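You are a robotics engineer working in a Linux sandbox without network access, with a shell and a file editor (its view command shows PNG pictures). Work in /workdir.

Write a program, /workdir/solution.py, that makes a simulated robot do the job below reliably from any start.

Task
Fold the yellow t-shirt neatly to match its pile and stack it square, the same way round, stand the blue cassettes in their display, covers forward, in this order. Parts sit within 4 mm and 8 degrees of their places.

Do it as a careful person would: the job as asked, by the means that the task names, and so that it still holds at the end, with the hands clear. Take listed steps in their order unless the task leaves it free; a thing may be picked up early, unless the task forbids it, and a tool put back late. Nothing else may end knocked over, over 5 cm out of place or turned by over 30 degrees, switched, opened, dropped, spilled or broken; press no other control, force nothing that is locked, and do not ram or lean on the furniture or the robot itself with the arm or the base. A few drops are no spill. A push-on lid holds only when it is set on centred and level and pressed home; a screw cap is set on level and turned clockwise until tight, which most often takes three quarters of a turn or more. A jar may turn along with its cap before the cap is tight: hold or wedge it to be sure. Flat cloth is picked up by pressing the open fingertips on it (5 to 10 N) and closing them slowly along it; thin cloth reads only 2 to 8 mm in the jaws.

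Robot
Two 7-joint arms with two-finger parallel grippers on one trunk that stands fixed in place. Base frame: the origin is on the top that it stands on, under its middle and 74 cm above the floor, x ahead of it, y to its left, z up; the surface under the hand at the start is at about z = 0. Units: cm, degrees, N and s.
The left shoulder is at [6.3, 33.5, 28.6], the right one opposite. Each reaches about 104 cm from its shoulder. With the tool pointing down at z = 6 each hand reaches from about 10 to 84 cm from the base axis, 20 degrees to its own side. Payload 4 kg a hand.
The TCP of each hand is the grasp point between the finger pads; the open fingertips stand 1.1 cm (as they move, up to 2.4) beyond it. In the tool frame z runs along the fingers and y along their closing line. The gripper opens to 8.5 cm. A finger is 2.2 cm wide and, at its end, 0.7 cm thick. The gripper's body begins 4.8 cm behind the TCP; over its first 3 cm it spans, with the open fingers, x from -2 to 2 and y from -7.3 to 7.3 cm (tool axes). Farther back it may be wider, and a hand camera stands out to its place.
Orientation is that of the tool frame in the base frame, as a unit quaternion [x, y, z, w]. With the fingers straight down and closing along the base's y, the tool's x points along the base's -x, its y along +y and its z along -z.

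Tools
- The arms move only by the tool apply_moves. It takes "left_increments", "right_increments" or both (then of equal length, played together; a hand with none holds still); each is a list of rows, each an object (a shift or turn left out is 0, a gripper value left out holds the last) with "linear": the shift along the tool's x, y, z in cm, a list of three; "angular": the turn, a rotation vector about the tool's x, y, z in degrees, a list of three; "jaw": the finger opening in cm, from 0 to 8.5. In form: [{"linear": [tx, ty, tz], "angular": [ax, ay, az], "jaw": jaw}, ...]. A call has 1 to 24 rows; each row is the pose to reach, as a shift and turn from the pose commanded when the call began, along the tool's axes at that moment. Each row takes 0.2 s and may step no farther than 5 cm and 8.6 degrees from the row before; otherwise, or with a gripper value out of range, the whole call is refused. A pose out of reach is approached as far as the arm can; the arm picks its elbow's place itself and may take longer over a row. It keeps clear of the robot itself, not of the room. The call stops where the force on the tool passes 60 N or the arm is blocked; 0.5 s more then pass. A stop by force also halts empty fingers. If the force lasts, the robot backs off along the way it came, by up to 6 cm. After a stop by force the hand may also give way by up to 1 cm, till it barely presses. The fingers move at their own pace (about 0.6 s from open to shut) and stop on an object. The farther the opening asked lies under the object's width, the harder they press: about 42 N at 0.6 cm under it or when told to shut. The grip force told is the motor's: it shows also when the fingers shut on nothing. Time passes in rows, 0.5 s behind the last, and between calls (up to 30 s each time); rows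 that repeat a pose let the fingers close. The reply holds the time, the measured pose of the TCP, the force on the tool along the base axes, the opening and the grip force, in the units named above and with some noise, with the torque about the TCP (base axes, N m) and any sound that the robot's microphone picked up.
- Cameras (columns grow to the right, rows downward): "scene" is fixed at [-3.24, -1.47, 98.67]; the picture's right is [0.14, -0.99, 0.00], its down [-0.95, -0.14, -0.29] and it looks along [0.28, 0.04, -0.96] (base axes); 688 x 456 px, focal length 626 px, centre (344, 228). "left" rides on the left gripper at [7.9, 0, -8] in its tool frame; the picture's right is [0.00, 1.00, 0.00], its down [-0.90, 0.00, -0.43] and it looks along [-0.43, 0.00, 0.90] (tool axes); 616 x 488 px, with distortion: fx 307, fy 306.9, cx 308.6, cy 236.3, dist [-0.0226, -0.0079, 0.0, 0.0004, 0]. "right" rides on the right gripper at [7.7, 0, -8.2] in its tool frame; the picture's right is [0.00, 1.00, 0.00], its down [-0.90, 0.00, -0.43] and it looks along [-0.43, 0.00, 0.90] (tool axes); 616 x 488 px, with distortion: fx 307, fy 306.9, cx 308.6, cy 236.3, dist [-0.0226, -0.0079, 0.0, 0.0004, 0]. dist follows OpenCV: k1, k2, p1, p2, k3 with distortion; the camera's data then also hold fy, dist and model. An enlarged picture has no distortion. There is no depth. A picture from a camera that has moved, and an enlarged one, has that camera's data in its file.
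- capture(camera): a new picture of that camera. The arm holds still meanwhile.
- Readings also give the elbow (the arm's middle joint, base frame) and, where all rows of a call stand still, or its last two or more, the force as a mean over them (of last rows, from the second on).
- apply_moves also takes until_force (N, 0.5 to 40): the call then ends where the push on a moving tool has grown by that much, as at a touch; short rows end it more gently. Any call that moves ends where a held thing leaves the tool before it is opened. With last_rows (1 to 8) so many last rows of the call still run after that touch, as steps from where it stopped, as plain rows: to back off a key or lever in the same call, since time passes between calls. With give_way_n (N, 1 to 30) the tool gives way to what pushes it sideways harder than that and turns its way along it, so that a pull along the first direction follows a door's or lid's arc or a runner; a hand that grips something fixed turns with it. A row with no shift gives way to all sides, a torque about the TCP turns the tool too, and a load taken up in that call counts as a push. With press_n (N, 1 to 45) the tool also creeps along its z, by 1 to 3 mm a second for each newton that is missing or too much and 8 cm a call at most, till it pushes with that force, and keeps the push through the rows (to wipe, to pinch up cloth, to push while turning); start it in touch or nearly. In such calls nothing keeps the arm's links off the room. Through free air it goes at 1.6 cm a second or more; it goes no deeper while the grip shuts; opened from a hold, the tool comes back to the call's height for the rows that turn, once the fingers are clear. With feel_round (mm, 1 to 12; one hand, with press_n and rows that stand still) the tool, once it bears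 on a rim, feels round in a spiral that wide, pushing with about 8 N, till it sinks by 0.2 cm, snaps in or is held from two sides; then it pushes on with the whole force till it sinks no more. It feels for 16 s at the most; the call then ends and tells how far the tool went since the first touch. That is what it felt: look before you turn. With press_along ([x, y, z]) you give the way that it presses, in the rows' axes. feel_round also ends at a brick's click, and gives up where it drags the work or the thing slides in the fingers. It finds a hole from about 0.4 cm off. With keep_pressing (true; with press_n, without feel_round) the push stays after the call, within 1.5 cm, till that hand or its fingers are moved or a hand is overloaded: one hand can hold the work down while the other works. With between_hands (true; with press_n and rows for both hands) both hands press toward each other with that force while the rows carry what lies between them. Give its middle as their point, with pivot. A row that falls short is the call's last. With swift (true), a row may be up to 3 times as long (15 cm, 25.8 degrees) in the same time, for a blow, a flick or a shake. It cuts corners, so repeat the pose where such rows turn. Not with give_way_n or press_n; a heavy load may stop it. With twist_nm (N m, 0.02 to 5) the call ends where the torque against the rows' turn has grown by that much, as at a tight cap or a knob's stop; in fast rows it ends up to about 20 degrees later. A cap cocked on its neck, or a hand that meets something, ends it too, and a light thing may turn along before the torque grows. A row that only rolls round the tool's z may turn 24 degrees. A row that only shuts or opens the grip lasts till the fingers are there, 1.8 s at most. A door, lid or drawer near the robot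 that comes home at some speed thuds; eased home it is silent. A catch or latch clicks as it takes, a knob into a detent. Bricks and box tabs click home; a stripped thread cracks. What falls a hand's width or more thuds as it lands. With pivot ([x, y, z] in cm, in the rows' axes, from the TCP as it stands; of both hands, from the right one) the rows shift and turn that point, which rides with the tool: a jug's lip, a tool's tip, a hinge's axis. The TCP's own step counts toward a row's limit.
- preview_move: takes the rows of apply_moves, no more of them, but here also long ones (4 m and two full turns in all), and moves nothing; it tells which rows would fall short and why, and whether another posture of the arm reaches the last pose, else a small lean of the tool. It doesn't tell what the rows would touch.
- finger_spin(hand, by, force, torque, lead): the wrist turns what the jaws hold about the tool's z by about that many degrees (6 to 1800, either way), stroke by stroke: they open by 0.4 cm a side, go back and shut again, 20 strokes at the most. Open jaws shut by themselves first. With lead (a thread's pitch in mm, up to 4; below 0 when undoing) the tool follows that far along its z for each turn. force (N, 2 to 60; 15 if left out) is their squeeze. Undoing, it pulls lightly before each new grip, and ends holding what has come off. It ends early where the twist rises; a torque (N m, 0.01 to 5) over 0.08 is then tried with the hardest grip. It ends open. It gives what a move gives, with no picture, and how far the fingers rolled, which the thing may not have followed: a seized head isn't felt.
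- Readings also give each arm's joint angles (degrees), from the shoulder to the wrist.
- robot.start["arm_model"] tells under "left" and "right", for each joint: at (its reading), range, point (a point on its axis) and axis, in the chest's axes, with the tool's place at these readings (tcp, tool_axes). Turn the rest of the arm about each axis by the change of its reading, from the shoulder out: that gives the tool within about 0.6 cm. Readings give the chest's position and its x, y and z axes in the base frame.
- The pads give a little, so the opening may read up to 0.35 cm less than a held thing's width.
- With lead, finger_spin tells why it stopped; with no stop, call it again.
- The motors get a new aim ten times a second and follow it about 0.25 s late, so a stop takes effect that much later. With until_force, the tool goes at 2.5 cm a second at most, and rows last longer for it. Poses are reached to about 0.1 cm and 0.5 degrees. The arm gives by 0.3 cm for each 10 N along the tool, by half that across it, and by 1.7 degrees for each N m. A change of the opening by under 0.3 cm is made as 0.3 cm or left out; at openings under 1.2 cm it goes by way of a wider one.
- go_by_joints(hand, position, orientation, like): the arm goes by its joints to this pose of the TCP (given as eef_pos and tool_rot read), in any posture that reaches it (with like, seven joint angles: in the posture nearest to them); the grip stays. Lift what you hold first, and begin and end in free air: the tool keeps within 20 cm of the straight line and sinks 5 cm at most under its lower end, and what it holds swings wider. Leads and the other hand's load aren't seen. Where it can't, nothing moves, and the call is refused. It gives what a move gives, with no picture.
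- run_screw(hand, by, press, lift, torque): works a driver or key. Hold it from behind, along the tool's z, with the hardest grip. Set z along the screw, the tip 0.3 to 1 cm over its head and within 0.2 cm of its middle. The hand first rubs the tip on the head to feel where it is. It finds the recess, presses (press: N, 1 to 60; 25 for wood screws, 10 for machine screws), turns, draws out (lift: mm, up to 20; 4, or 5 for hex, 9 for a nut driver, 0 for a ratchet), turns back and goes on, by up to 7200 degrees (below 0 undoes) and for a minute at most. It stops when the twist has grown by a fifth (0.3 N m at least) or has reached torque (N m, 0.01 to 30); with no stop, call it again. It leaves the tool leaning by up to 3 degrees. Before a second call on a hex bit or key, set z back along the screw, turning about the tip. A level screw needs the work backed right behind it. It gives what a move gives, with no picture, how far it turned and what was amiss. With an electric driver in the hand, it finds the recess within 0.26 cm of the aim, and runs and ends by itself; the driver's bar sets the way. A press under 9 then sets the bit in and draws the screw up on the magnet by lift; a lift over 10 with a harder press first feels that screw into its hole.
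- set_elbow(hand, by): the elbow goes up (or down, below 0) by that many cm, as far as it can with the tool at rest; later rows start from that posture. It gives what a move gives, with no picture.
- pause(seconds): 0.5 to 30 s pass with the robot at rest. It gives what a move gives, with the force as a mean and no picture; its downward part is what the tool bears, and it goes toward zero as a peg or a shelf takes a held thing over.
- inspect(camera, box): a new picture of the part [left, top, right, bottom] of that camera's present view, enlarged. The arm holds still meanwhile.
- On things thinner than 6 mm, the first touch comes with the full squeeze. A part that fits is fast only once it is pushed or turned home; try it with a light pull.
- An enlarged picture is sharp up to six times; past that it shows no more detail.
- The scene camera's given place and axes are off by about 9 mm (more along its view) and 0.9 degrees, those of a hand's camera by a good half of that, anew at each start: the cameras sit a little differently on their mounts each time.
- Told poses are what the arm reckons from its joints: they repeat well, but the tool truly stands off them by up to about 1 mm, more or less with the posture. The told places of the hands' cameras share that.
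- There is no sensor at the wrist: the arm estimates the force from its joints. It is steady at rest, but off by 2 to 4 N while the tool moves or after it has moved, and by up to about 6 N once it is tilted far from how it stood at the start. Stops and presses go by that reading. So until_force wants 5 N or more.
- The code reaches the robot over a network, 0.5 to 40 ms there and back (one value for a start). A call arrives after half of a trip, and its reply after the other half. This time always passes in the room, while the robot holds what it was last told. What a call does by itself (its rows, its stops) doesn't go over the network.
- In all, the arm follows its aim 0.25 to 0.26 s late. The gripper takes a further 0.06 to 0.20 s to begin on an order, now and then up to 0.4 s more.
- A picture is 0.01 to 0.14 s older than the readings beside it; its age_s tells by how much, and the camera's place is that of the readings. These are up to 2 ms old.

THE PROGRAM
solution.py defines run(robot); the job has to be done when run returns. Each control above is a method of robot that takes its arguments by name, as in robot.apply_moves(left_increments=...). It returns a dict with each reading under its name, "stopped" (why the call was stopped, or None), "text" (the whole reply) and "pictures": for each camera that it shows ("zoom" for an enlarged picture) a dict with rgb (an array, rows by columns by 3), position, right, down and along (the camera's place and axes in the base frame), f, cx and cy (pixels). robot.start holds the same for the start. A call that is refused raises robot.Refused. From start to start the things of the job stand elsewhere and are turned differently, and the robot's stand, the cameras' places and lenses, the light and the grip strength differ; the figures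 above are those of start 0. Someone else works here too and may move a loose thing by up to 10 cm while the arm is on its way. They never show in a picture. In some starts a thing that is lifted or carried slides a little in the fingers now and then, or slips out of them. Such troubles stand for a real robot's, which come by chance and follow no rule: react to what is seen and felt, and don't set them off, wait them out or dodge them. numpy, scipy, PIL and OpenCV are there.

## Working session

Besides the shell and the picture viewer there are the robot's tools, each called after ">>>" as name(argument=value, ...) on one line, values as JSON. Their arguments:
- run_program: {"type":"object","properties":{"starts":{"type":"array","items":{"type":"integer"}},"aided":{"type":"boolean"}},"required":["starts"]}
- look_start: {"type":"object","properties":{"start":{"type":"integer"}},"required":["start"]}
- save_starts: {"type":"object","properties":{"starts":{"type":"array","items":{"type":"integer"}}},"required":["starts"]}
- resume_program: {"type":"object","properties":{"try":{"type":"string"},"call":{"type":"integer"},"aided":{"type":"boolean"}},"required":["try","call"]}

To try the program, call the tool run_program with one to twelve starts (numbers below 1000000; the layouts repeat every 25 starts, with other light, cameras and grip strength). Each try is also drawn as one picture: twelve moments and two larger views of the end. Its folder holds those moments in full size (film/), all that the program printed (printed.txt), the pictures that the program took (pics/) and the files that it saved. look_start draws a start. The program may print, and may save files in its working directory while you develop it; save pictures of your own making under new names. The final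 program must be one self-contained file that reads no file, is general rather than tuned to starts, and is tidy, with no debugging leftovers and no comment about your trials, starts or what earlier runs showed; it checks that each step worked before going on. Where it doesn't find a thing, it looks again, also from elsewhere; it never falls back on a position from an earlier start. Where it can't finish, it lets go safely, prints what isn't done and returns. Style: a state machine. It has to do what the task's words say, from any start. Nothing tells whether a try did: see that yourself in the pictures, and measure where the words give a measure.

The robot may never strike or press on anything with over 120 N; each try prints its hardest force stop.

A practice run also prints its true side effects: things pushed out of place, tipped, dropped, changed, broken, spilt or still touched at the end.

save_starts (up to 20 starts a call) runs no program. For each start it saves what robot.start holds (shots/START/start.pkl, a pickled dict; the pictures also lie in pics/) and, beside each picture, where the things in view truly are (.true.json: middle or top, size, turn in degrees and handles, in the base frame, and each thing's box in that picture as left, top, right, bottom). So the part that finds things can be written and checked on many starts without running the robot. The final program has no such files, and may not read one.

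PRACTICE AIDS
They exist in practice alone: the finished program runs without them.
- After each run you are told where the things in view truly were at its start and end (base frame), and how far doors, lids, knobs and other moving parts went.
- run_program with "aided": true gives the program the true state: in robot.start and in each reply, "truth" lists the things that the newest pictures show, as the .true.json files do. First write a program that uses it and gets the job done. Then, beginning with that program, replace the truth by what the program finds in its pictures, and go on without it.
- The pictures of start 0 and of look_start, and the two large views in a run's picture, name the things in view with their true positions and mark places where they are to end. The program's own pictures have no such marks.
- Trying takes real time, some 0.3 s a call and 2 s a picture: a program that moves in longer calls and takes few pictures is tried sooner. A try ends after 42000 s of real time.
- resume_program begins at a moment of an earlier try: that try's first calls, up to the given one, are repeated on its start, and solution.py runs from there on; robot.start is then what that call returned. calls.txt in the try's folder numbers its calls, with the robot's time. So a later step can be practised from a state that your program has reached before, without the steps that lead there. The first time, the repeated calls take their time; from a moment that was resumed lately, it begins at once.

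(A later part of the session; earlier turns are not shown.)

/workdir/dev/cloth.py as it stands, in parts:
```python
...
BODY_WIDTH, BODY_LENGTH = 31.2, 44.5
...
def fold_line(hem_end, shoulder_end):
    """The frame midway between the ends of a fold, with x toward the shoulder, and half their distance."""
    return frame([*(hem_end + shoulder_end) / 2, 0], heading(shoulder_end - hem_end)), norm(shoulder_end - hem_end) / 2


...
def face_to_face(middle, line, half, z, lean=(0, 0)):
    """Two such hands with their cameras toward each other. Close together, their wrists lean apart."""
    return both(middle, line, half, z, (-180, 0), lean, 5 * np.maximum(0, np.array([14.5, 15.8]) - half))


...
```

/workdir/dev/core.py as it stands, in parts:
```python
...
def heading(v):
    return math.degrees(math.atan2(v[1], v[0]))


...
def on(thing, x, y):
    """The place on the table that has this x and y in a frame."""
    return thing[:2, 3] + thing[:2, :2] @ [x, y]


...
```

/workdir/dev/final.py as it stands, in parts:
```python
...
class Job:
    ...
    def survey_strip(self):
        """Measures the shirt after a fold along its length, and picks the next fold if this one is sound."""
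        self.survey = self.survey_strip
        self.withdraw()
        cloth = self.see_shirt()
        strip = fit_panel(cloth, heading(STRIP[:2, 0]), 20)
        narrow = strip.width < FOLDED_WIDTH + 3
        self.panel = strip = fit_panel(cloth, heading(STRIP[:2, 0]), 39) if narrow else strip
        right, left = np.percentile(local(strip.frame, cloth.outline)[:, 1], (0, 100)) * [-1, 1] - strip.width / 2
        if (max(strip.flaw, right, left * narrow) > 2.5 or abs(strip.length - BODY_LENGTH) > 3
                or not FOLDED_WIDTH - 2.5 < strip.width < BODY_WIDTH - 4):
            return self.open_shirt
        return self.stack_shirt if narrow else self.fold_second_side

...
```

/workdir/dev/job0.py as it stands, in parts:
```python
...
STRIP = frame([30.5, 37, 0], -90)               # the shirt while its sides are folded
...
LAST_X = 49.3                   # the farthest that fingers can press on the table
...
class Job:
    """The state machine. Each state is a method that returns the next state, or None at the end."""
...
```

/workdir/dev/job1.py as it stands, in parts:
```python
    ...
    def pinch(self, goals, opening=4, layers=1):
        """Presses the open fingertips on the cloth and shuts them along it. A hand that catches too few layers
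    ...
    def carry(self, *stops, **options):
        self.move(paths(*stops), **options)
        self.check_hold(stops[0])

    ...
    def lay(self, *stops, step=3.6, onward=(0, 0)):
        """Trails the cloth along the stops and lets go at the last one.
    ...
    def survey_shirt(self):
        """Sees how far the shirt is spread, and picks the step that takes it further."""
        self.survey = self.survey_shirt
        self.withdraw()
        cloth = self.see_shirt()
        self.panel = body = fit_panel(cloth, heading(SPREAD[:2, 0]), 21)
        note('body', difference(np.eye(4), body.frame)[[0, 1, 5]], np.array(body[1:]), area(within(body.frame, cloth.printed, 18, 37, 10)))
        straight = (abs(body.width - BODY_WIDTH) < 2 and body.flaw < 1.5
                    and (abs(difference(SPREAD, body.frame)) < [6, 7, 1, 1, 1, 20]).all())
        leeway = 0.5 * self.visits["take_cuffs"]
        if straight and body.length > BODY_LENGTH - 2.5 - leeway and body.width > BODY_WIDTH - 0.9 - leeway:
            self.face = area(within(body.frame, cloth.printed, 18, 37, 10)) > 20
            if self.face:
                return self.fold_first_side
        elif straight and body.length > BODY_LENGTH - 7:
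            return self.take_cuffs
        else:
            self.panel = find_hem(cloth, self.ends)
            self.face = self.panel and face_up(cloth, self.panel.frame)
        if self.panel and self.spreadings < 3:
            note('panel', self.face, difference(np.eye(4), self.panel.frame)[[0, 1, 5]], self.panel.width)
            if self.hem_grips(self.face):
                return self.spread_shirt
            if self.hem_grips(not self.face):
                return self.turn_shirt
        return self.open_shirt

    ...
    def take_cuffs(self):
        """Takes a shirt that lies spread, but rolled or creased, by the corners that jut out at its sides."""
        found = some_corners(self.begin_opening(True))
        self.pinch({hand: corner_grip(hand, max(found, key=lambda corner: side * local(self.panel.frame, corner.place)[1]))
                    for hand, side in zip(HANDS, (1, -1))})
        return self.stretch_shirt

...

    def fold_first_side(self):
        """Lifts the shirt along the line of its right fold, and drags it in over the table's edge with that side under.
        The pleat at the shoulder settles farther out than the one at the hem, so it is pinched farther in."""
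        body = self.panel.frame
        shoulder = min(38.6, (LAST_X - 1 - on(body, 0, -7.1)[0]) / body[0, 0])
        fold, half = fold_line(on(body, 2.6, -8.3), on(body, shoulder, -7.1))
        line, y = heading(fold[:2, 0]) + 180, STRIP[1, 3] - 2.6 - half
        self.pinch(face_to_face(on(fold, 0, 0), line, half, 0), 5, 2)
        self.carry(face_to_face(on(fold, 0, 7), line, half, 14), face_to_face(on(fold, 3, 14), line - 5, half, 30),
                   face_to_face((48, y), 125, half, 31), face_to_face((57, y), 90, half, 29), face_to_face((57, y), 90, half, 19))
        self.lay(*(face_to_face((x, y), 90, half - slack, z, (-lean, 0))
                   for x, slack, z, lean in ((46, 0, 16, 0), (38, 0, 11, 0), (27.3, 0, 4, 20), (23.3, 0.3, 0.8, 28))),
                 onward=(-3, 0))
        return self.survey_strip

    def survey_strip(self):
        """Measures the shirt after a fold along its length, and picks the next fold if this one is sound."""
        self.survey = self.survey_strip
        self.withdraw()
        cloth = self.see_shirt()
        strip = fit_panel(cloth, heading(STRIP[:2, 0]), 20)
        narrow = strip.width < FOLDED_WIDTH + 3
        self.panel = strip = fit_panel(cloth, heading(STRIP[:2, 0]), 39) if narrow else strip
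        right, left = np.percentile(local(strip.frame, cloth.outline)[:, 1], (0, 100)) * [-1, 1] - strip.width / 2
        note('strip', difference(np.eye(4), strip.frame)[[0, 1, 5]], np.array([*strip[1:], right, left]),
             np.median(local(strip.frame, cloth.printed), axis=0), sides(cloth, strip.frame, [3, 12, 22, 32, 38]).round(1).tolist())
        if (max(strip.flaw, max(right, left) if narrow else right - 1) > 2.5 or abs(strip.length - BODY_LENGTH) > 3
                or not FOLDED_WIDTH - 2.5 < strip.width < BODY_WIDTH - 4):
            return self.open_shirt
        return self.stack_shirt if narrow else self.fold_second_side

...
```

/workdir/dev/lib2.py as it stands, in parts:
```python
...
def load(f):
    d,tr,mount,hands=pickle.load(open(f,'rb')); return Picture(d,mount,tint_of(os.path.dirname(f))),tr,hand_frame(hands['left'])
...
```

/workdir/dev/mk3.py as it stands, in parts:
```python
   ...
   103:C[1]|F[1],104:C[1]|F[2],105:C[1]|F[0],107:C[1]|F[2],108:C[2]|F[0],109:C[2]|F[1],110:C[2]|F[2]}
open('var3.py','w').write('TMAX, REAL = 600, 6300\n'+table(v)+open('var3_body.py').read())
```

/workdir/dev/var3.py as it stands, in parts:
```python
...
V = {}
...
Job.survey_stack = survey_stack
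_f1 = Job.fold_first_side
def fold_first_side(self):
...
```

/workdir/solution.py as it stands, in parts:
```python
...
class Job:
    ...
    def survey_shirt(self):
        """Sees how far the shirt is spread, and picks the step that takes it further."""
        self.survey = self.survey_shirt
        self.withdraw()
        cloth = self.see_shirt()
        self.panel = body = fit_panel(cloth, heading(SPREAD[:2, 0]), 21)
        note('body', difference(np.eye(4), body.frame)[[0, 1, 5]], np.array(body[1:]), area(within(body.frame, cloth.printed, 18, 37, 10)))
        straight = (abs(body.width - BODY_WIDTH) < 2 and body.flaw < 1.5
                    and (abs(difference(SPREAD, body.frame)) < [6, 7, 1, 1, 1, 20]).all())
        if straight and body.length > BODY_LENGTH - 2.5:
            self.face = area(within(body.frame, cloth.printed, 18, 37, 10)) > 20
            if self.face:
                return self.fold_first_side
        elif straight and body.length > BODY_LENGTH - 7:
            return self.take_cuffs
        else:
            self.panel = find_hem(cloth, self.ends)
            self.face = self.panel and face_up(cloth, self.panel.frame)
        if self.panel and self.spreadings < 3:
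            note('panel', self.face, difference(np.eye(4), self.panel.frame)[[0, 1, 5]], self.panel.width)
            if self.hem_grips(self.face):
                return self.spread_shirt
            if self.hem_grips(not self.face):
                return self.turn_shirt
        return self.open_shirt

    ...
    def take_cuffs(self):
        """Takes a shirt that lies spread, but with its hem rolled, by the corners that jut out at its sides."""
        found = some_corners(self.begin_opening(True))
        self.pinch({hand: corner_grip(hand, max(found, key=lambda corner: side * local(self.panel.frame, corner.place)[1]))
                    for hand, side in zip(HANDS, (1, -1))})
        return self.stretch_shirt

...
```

View /workdir/dev/v.png

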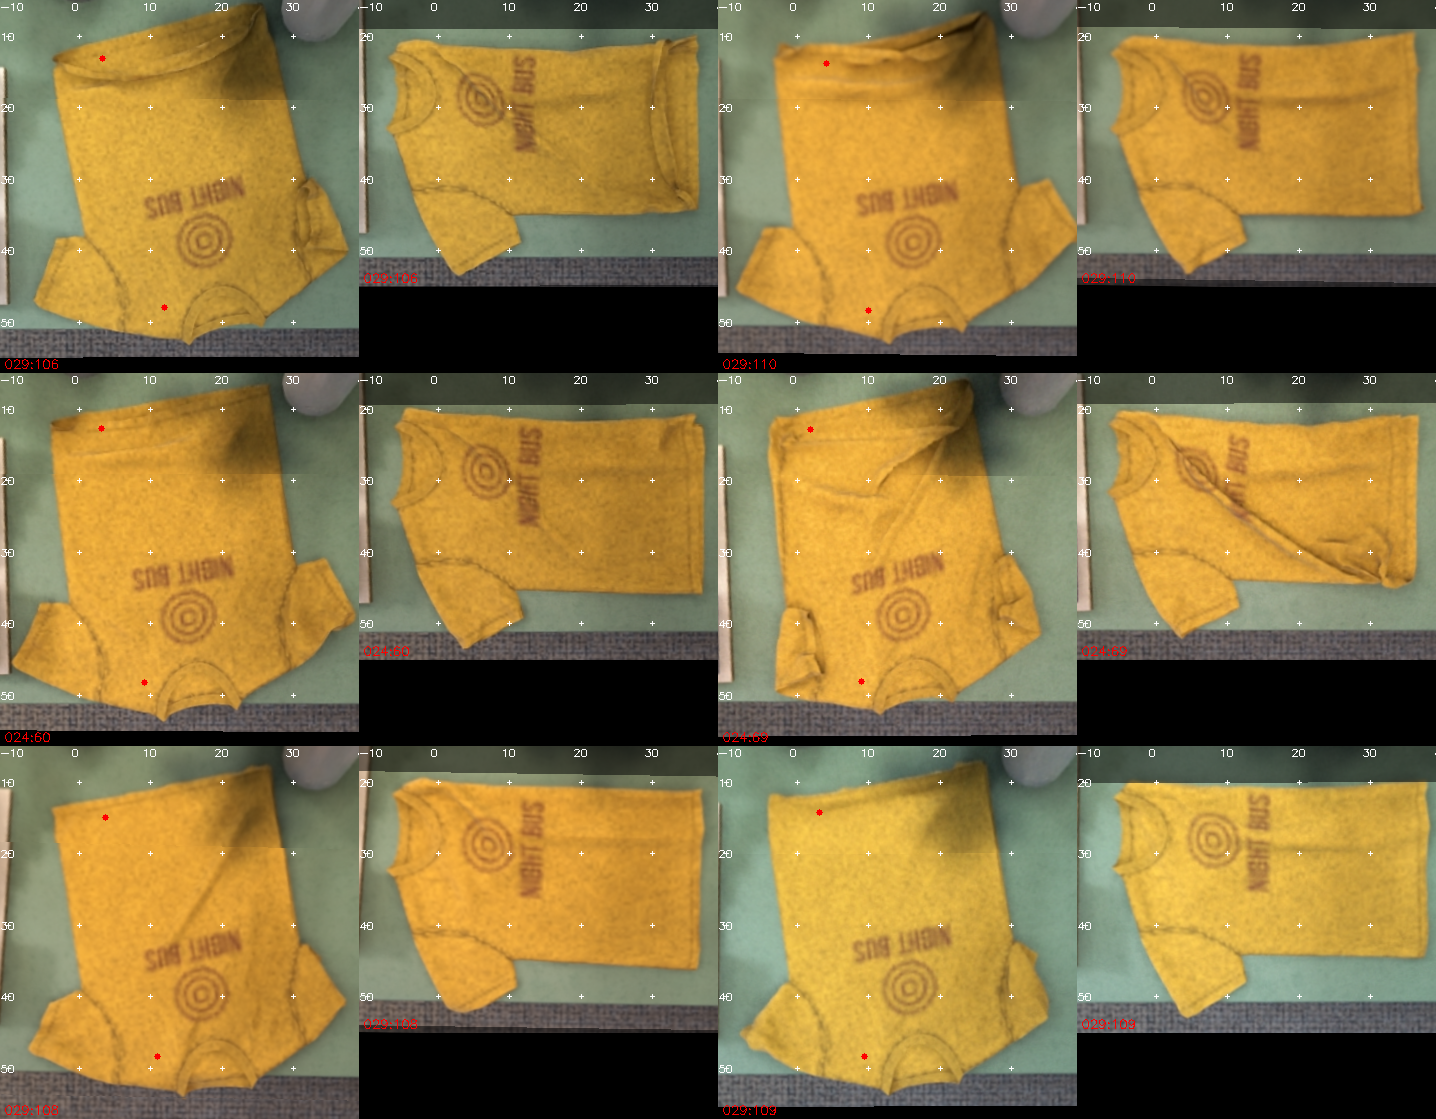

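```bash
cd /workdir/dev; python3 - <<'E'
s=open('job1.py').read()
s=s.replace('''        if straight and body.length > BODY_LENGTH - 2.5:
''','''        leeway = 0.5 * self.visits["take_cuffs"]
        if straight and body.length > BODY_LENGTH - 2.5 - leeway and body.width > BODY_WIDTH - 0.9 - leeway:
''')
s=s.replace("lies spread, but with its hem rolled, by","lies spread, but rolled or creased, by")
s=s.replace("if (max(strip.flaw, right, left * narrow) > 2.5 or","if (max(strip.flaw, max(right, left) if narrow else right - 1) > 2.5 or")
open('job1.py','w').write(s)
s=open('var3_body.py').read()
s=s[:s.index('_f1 = Job.fold_first_side')]+'''def fold_first_side(self):
    body = self.panel.frame; T = V['taut1']
    shoulder = min(38.6, (LAST_X - 1 - on(body, 0, -7.1)[0]) / body[0, 0])
    fold, half = fold_line(on(body, 2.6, -8.3), on(body, shoulder, -7.1))
    line, y = heading(fold[:2, 0]) + 180, STRIP[1, 3] - 2.6 - half
    self.pinch(face_to_face(on(fold, 0, 0), line, half, 0), 5, 2)
    self.carry(face_to_face(on(fold, 0, 7), line, half, 14), face_to_face(on(fold, 3, 14), line - 5, half, 30),
               face_to_face((48, y), 125, half, 31), face_to_face((57, y), 90, half, 29), face_to_face((57, y), 90, half, 19))
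    self.lay(*(face_to_face((x, y), 90, half - slack, z, (-lean, 0))
               for x, slack, z, lean in ((46, 0, 16, 0), (38, -T, 11, 0), (27.3, -T, 4, 20), (23.3, 0.3 - 1.5 * T, 0.8, 28))),
             onward=(-3, 0))
    return self.survey_strip
Job.fold_first_side = fold_first_side
'''
open('var3_body.py','w').write(s)
import json,glob
A=[]
for k in range(100,179):
    for f in glob.glob(f'../shots/{k}/pics/*.true.json'):
        j=json.load(open(f)); j=j if isinstance(j,list) else j.get('things',j)
        t=[t for t in j if 'kids' in t['name']]
        if t and abs(t[0]['centre'][0]-29.3)<.1: A.append(k); break
print(A)
E
```

```text
[100, 104, 105, 108, 109, 111, 112, 114, 116, 119, 120, 121, 122, 125, 129, 130, 133, 134, 136, 137, 139, 141, 144, 145, 146, 147, 150, 154, 155, 158, 159, 161, 162, 164, 166, 169, 170, 171, 172, 175]
```

```bash
cd /workdir; ls dev; ls runs | tail -30
```

```text
build.sh
cam.py
cam_023.py
cam_024.py
cam_old.py
cloth.py
cloth_017.py
cloth_020.py
cloth_021.py
cloth_023.py
cloth_024.py
core.py
core_023.py
core_024.py
dbg.py
e1.py
e2.py
e3.py
e4.py
e5.py
e6.py
e7.py
final.py
hems.pkl
job0.py
job0_017.py
job0_020.py
job0_021.py
job0_023.py
job0_024.py
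job1.py
job1_017.py
job1_020.py
job1_021.py
job1_023.py
job1_024.py
job2.py
job2_021.py
job2_023.py
job2_024.py
kin.py
last.sh
lib0.py
lib1.py
lib2.py
load.txt
m0.png
m12.png
m24.png
mk2.py
mk3.py
mkvar.py
mm.py
mock.py
montage.py
mounts.pkl
mounts2.pkl
mounts3.pkl
old017.py
piles.pkl
pk.py
prim.py
see0.py
sheet.py
spreads.pkl
strip.py
surveys.pkl
t1.py
t10.py
t11.py
t12.py
t13.py
t14.py
t15.py
t16.py
t17.py
t2.py
t20.py
t21.py
t22.py
t23.py
t24.py
t25.py
t26.py
t27.py
t28.py
t29.py
t3.py
t30.py
t31.py
t32.py
t33.py
t34.py
t35.py
t36.py
t37.py
t38.py
t39.py
t40.py
t41.py
t42.py
t43.py
t44.py
t45.py
t46.py
t47.py
t48.py
t49.py
t5.py
t50.py
t51.py
t6.py
t7.py
t8.py
t9.py
tape.py
tape_021.py
tape_023.py
tape_024.py
v.png
v0.png
v1.png
var.py
var0.py
var2.py
var2_body.py
var3.py
var3_body.py
vo.py
vs.py
023_start18
023_start19
023_start20
023_start21
023_start22
023_start23
024_start51
024_start54
024_start55
024_start56
024_start58
024_start59
024_start60
024_start61
024_start62
024_start69
024_start71
024_start72
029_start100
029_start101
029_start102
029_start103
029_start104
029_start105
029_start106
029_start107
029_start108
029_start109
029_start110
029_start72
```

```bash
cd /workdir/dev; cat mk3.py; cat var3_body.py; cat build.sh; cat dbg.py; cat var0.py; cat strip.py
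```

```text
from mkvar import table
C=[dict(half=5.2,lean=28,left=4,shift=0.3),dict(half=4.5,lean=32,left=6,shift=0.4),dict(half=4.0,lean=32,left=9,shift=0.4)]
F=[dict(ends=(2.6,39),hem=0.7,taut=0),dict(ends=(2.6,39),hem=0.7,taut=0.4),dict(ends=(4.5,37.5),hem=0.5,taut=0)]
v={72:C[1]|F[0]|dict(whole=1),106:C[0]|F[0],100:C[0]|F[1],101:C[0]|F[2],102:C[0]|F[1]|dict(cuffs=1),
   103:C[1]|F[1],104:C[1]|F[2],105:C[1]|F[0],107:C[1]|F[2],108:C[2]|F[0],109:C[2]|F[1],110:C[2]|F[2]}
open('var3.py','w').write('TMAX, REAL = 600, 6300\n'+table(v)+open('var3_body.py').read())
def stack_shirt(self):
    self.pile = find_packet(self.see_pile(PILE_TOP - 1.5))
    cross = self.panel.frame @ frame([self.panel.length - FOLDED_LENGTH, -V['shift'], 0])
    half, cams, inward = V['half'], (-180, -180), (V.get('left', 0), V['lean'])
    line, pile = nearest_turn(heading(cross[:2, 0]) - 90, 180), self.pile.frame @ frame([0, -V['shift'] - 0.2, 0])
    across, away = nearest_turn(heading(pile[:2, 0]) - 90, 90), -pile[:2, 0]
    pleat = self.pinch(both(on(cross, 0, 0), line, half, 0, cams, inward=inward), 7, 4)
    self.carry(both(on(cross, 0, 0), line, half, 14, cams, inward=inward),
               both(on(cross, -6, 2), line - 5, half, 30, cams, inward=inward),
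               both((28, 42), (line + across) / 2, half, 31, cams, (-12, 0), inward),
               both(on(pile, 24.5, 0), across, half, 29, cams, -27 * away, inward))
    self.survey = self.survey_stack
    right_wrist = on(pile, pleat, half + WRIST_TO_TIP * math.sin(math.radians(inward[1])))
    tilt = np.clip(math.degrees((right_wrist[0] - SHOULDER["left"][0] - ARM_ROOM) / WRIST_TO_TIP), 0, 30)
    self.lay(*(both(on(pile, way, 0), across, half, PILE_TOP + z, cams, lean * away, inward) for way, z, lean in (
        (24, FOLDED_LENGTH + 1.2 - pleat, -27), (pleat + 11.2, 11.5, tilt / 3 - 13), (pleat + 3.2, 4.4, tilt - 10),
        (pleat + 0.4, 1.7, tilt))), step=3, onward=(pleat + 1) * away)
    return self.survey_stack
_old_stack = Job.stack_shirt
Job.stack_shirt = stack_shirt
def fold_second_side(self):
    strip = self.panel.frame; a, b = V['ends']
    hem, shoulder = (np.median(sides(self.cloth, strip, np.arange(5) + begin)[0]) for begin in (3, 33))
    fold, half = fold_line(on(strip, a, hem + FOLDED_WIDTH - V['hem']), on(strip, b, shoulder + FOLDED_WIDTH - 1.3))
    line, outward, T = heading(fold[:2, 0]) + 180, fold[:2, 1], V['taut']
    self.pinch(face_to_face(on(fold, 0, 0), line, half, 0), 5, 2)
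    self.lay(*(face_to_face(on(fold, 0, way), line, half - slack, z, lean * outward) for way, slack, z, lean in (
        (-4, 0, 7, 0), (-13, -T, 14, 0), (-17, -T, 14.5, 0), (-12, -T, 11.5, 0), (-5, -T, 5, 20), (0.3, 0.3 - 1.5 * T, 1, 28))),
        step=3, onward=3 * outward)
    return self.survey_strip
Job.fold_second_side = fold_second_side
_ss = Job.survey_stack
def survey_stack(self):
    if V.get('whole'): return _ss(self)
    self.withdraw()
    cloth = self.see_pile(PILE_TOP + 0.8)
    middle = self.pile.frame @ frame([self.pile.length / 2, 0, 0])
    note('stack', np.percentile(local(middle, cloth.outline), (0, 100), axis=0).T.ravel(), np.median(local(middle, cloth.printed), axis=0))
    NOW[0] = 'oblique'; self.look((*middle[:2, 3], 6), 30, 90, 45)
    raise Kill()
Job.survey_stack = survey_stack
def fold_first_side(self):
    body = self.panel.frame; T = V['taut1']
    shoulder = min(38.6, (LAST_X - 1 - on(body, 0, -7.1)[0]) / body[0, 0])
    fold, half = fold_line(on(body, 2.6, -8.3), on(body, shoulder, -7.1))
    line, y = heading(fold[:2, 0]) + 180, STRIP[1, 3] - 2.6 - half
    self.pinch(face_to_face(on(fold, 0, 0), line, half, 0), 5, 2)
    self.carry(face_to_face(on(fold, 0, 7), line, half, 14), face_to_face(on(fold, 3, 14), line - 5, half, 30),
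               face_to_face((48, y), 125, half, 31), face_to_face((57, y), 90, half, 29), face_to_face((57, y), 90, half, 19))
    self.lay(*(face_to_face((x, y), 90, half - slack, z, (-lean, 0))
               for x, slack, z, lean in ((46, 0, 16, 0), (38, -T, 11, 0), (27.3, -T, 4, 20), (23.3, 0.3 - 1.5 * T, 0.8, 28))),
             onward=(-3, 0))
    return self.survey_strip
Job.fold_first_side = fold_first_side
cd /workdir/dev; cat core.py cam.py tape.py cloth.py job0.py job1.py job2.py ${1:-dbg.py} > ../solution.py; python3 -c "import ast;ast.parse(open(\"/workdir/solution.py\").read())"


import pickle, time
np.set_printoptions(precision=2, suppress=True, linewidth=200)
T0, COUNT, LOG, NOW = time.time(), Counter(), open('log.txt', 'w'), ['start']
def note(*a):
    if a[0] == 'STATE': NOW[0] = a[1]
    print(*a, file=LOG, flush=True)
_play, _picture = Arms.play, Arms.picture
def play(self, rows, **o):
    ok = _play(self, rows, **o); L = self.reading; COUNT['calls'] += 1
    note('  .', 't', L['t'], 'real %.0f' % (time.time() - T0), *[f"{h[0]} {np.round(self.measured(h), 1).tolist()} w{L[h + '_grip_width']} e{np.round(L[h + '_elbow']).astype(int).tolist()}" for h in rows], (L['stopped'] or '')[:90], '' if ok else 'EARLY',
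         *[l[:140] for l in L['text'].split('\n') if l and not l.startswith(('left_', 'right_', 'chest', 't:', 'left joints allow', 'right joints allow', 'taken', 'stopped'))])
    if time.time() - T0 > REAL or L['t'] > TMAX or COUNT['calls'] > 900: raise Kill()
    return ok
def picture(self, mount):
    p = _picture(self, mount); COUNT['pic'] += 1; name = '%02d_%s' % (COUNT['pic'], NOW[0])
    pickle.dump((dict(self.reading['pictures']['left']), self.reading.get('truth'), mount, {h: self.measured(h) for h in HANDS}), open(name + '.pkl', 'wb'))
    note('  pic', name)
    return p
Arms.play, Arms.picture = play, picture
TMAX, REAL = 300, 3600
class Kill(BaseException): pass
def run(robot):
    try: Job(robot).run()
    except Kill: print('killed in', NOW[0])
def snap(self, cam, tag=''):
    r = self.robot.capture(camera=cam); COUNT['pic'] += 1
    pickle.dump((dict(r['pictures'][cam]), r.get('truth')), open('%02d_%s_%s%s.pk' % (COUNT['pic'], NOW[0], cam, tag), 'wb'))
_carry = Job.carry
def carry(self, *a, **o):
    _carry(self, *a, **o)
    if len(a) > 1 and len(a[0]) == 2:
        snap(self, 'scene')
Job.carry = carry
TMAX, REAL = 900, 10000
# strip.py: the final solution.py, without the note(...) calls
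import ast
src=''.join(open('/workdir/dev/'+f+'.py').read() for f in 'core cam tape cloth job0 job1 job2'.split())
drop=set()
for n in ast.walk(ast.parse(src)):
    if isinstance(n,ast.Expr) and isinstance(n.value,ast.Call) and getattr(n.value.func,'id','')=='note': drop|=set(range(n.lineno,n.end_lineno+1))
out=''.join(l for k,l in enumerate(src.splitlines(True),1) if k not in drop); ast.parse(out); assert 'note(' not in out
open('/workdir/dev/final.py','w').write(out)
print(len(out.splitlines()),'lines; long:',[k for k,l in enumerate(out.splitlines(),1) if len(l)>130])
# unused and undefined names
t=ast.parse(out); import builtins,re
names=[n.id for n in ast.walk(t) if isinstance(n,ast.Name) and isinstance(n.ctx,ast.Load)]; attrs=[n.attr for n in ast.walk(t) if isinstance(n,ast.Attribute) and isinstance(n.ctx,ast.Load)]
stored={n.id for n in ast.walk(t) if isinstance(n,ast.Name) and isinstance(n.ctx,ast.Store)}|{n.arg for n in ast.walk(t) if isinstance(n,ast.arg)}|{n.name for n in ast.walk(t) if isinstance(n,(ast.FunctionDef,ast.ClassDef,ast.ExceptHandler))}|{(a.asname or a.name) for n in ast.walk(t) if isinstance(n,(ast.Import,ast.ImportFrom)) for a in n.names}
print('undefined',set(names)-stored-set(dir(builtins)),'unused',stored-set(names)-set(attrs)-{None,'_','run','__init__'})
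print('attrs never read',{n.attr for n in ast.walk(t) if isinstance(n,ast.Attribute) and isinstance(n.ctx,ast.Store)}-set(attrs))
for f in ast.walk(t):
    if isinstance(f,ast.FunctionDef):
        st={n.id for n in ast.walk(f) if isinstance(n,ast.Name) and isinstance(n.ctx,ast.Store)}-{n.id for n in ast.walk(f) if isinstance(n,ast.Name) and isinstance(n.ctx,ast.Load)}-{'_'}
        if st: print('unused local',f.name,st)
```

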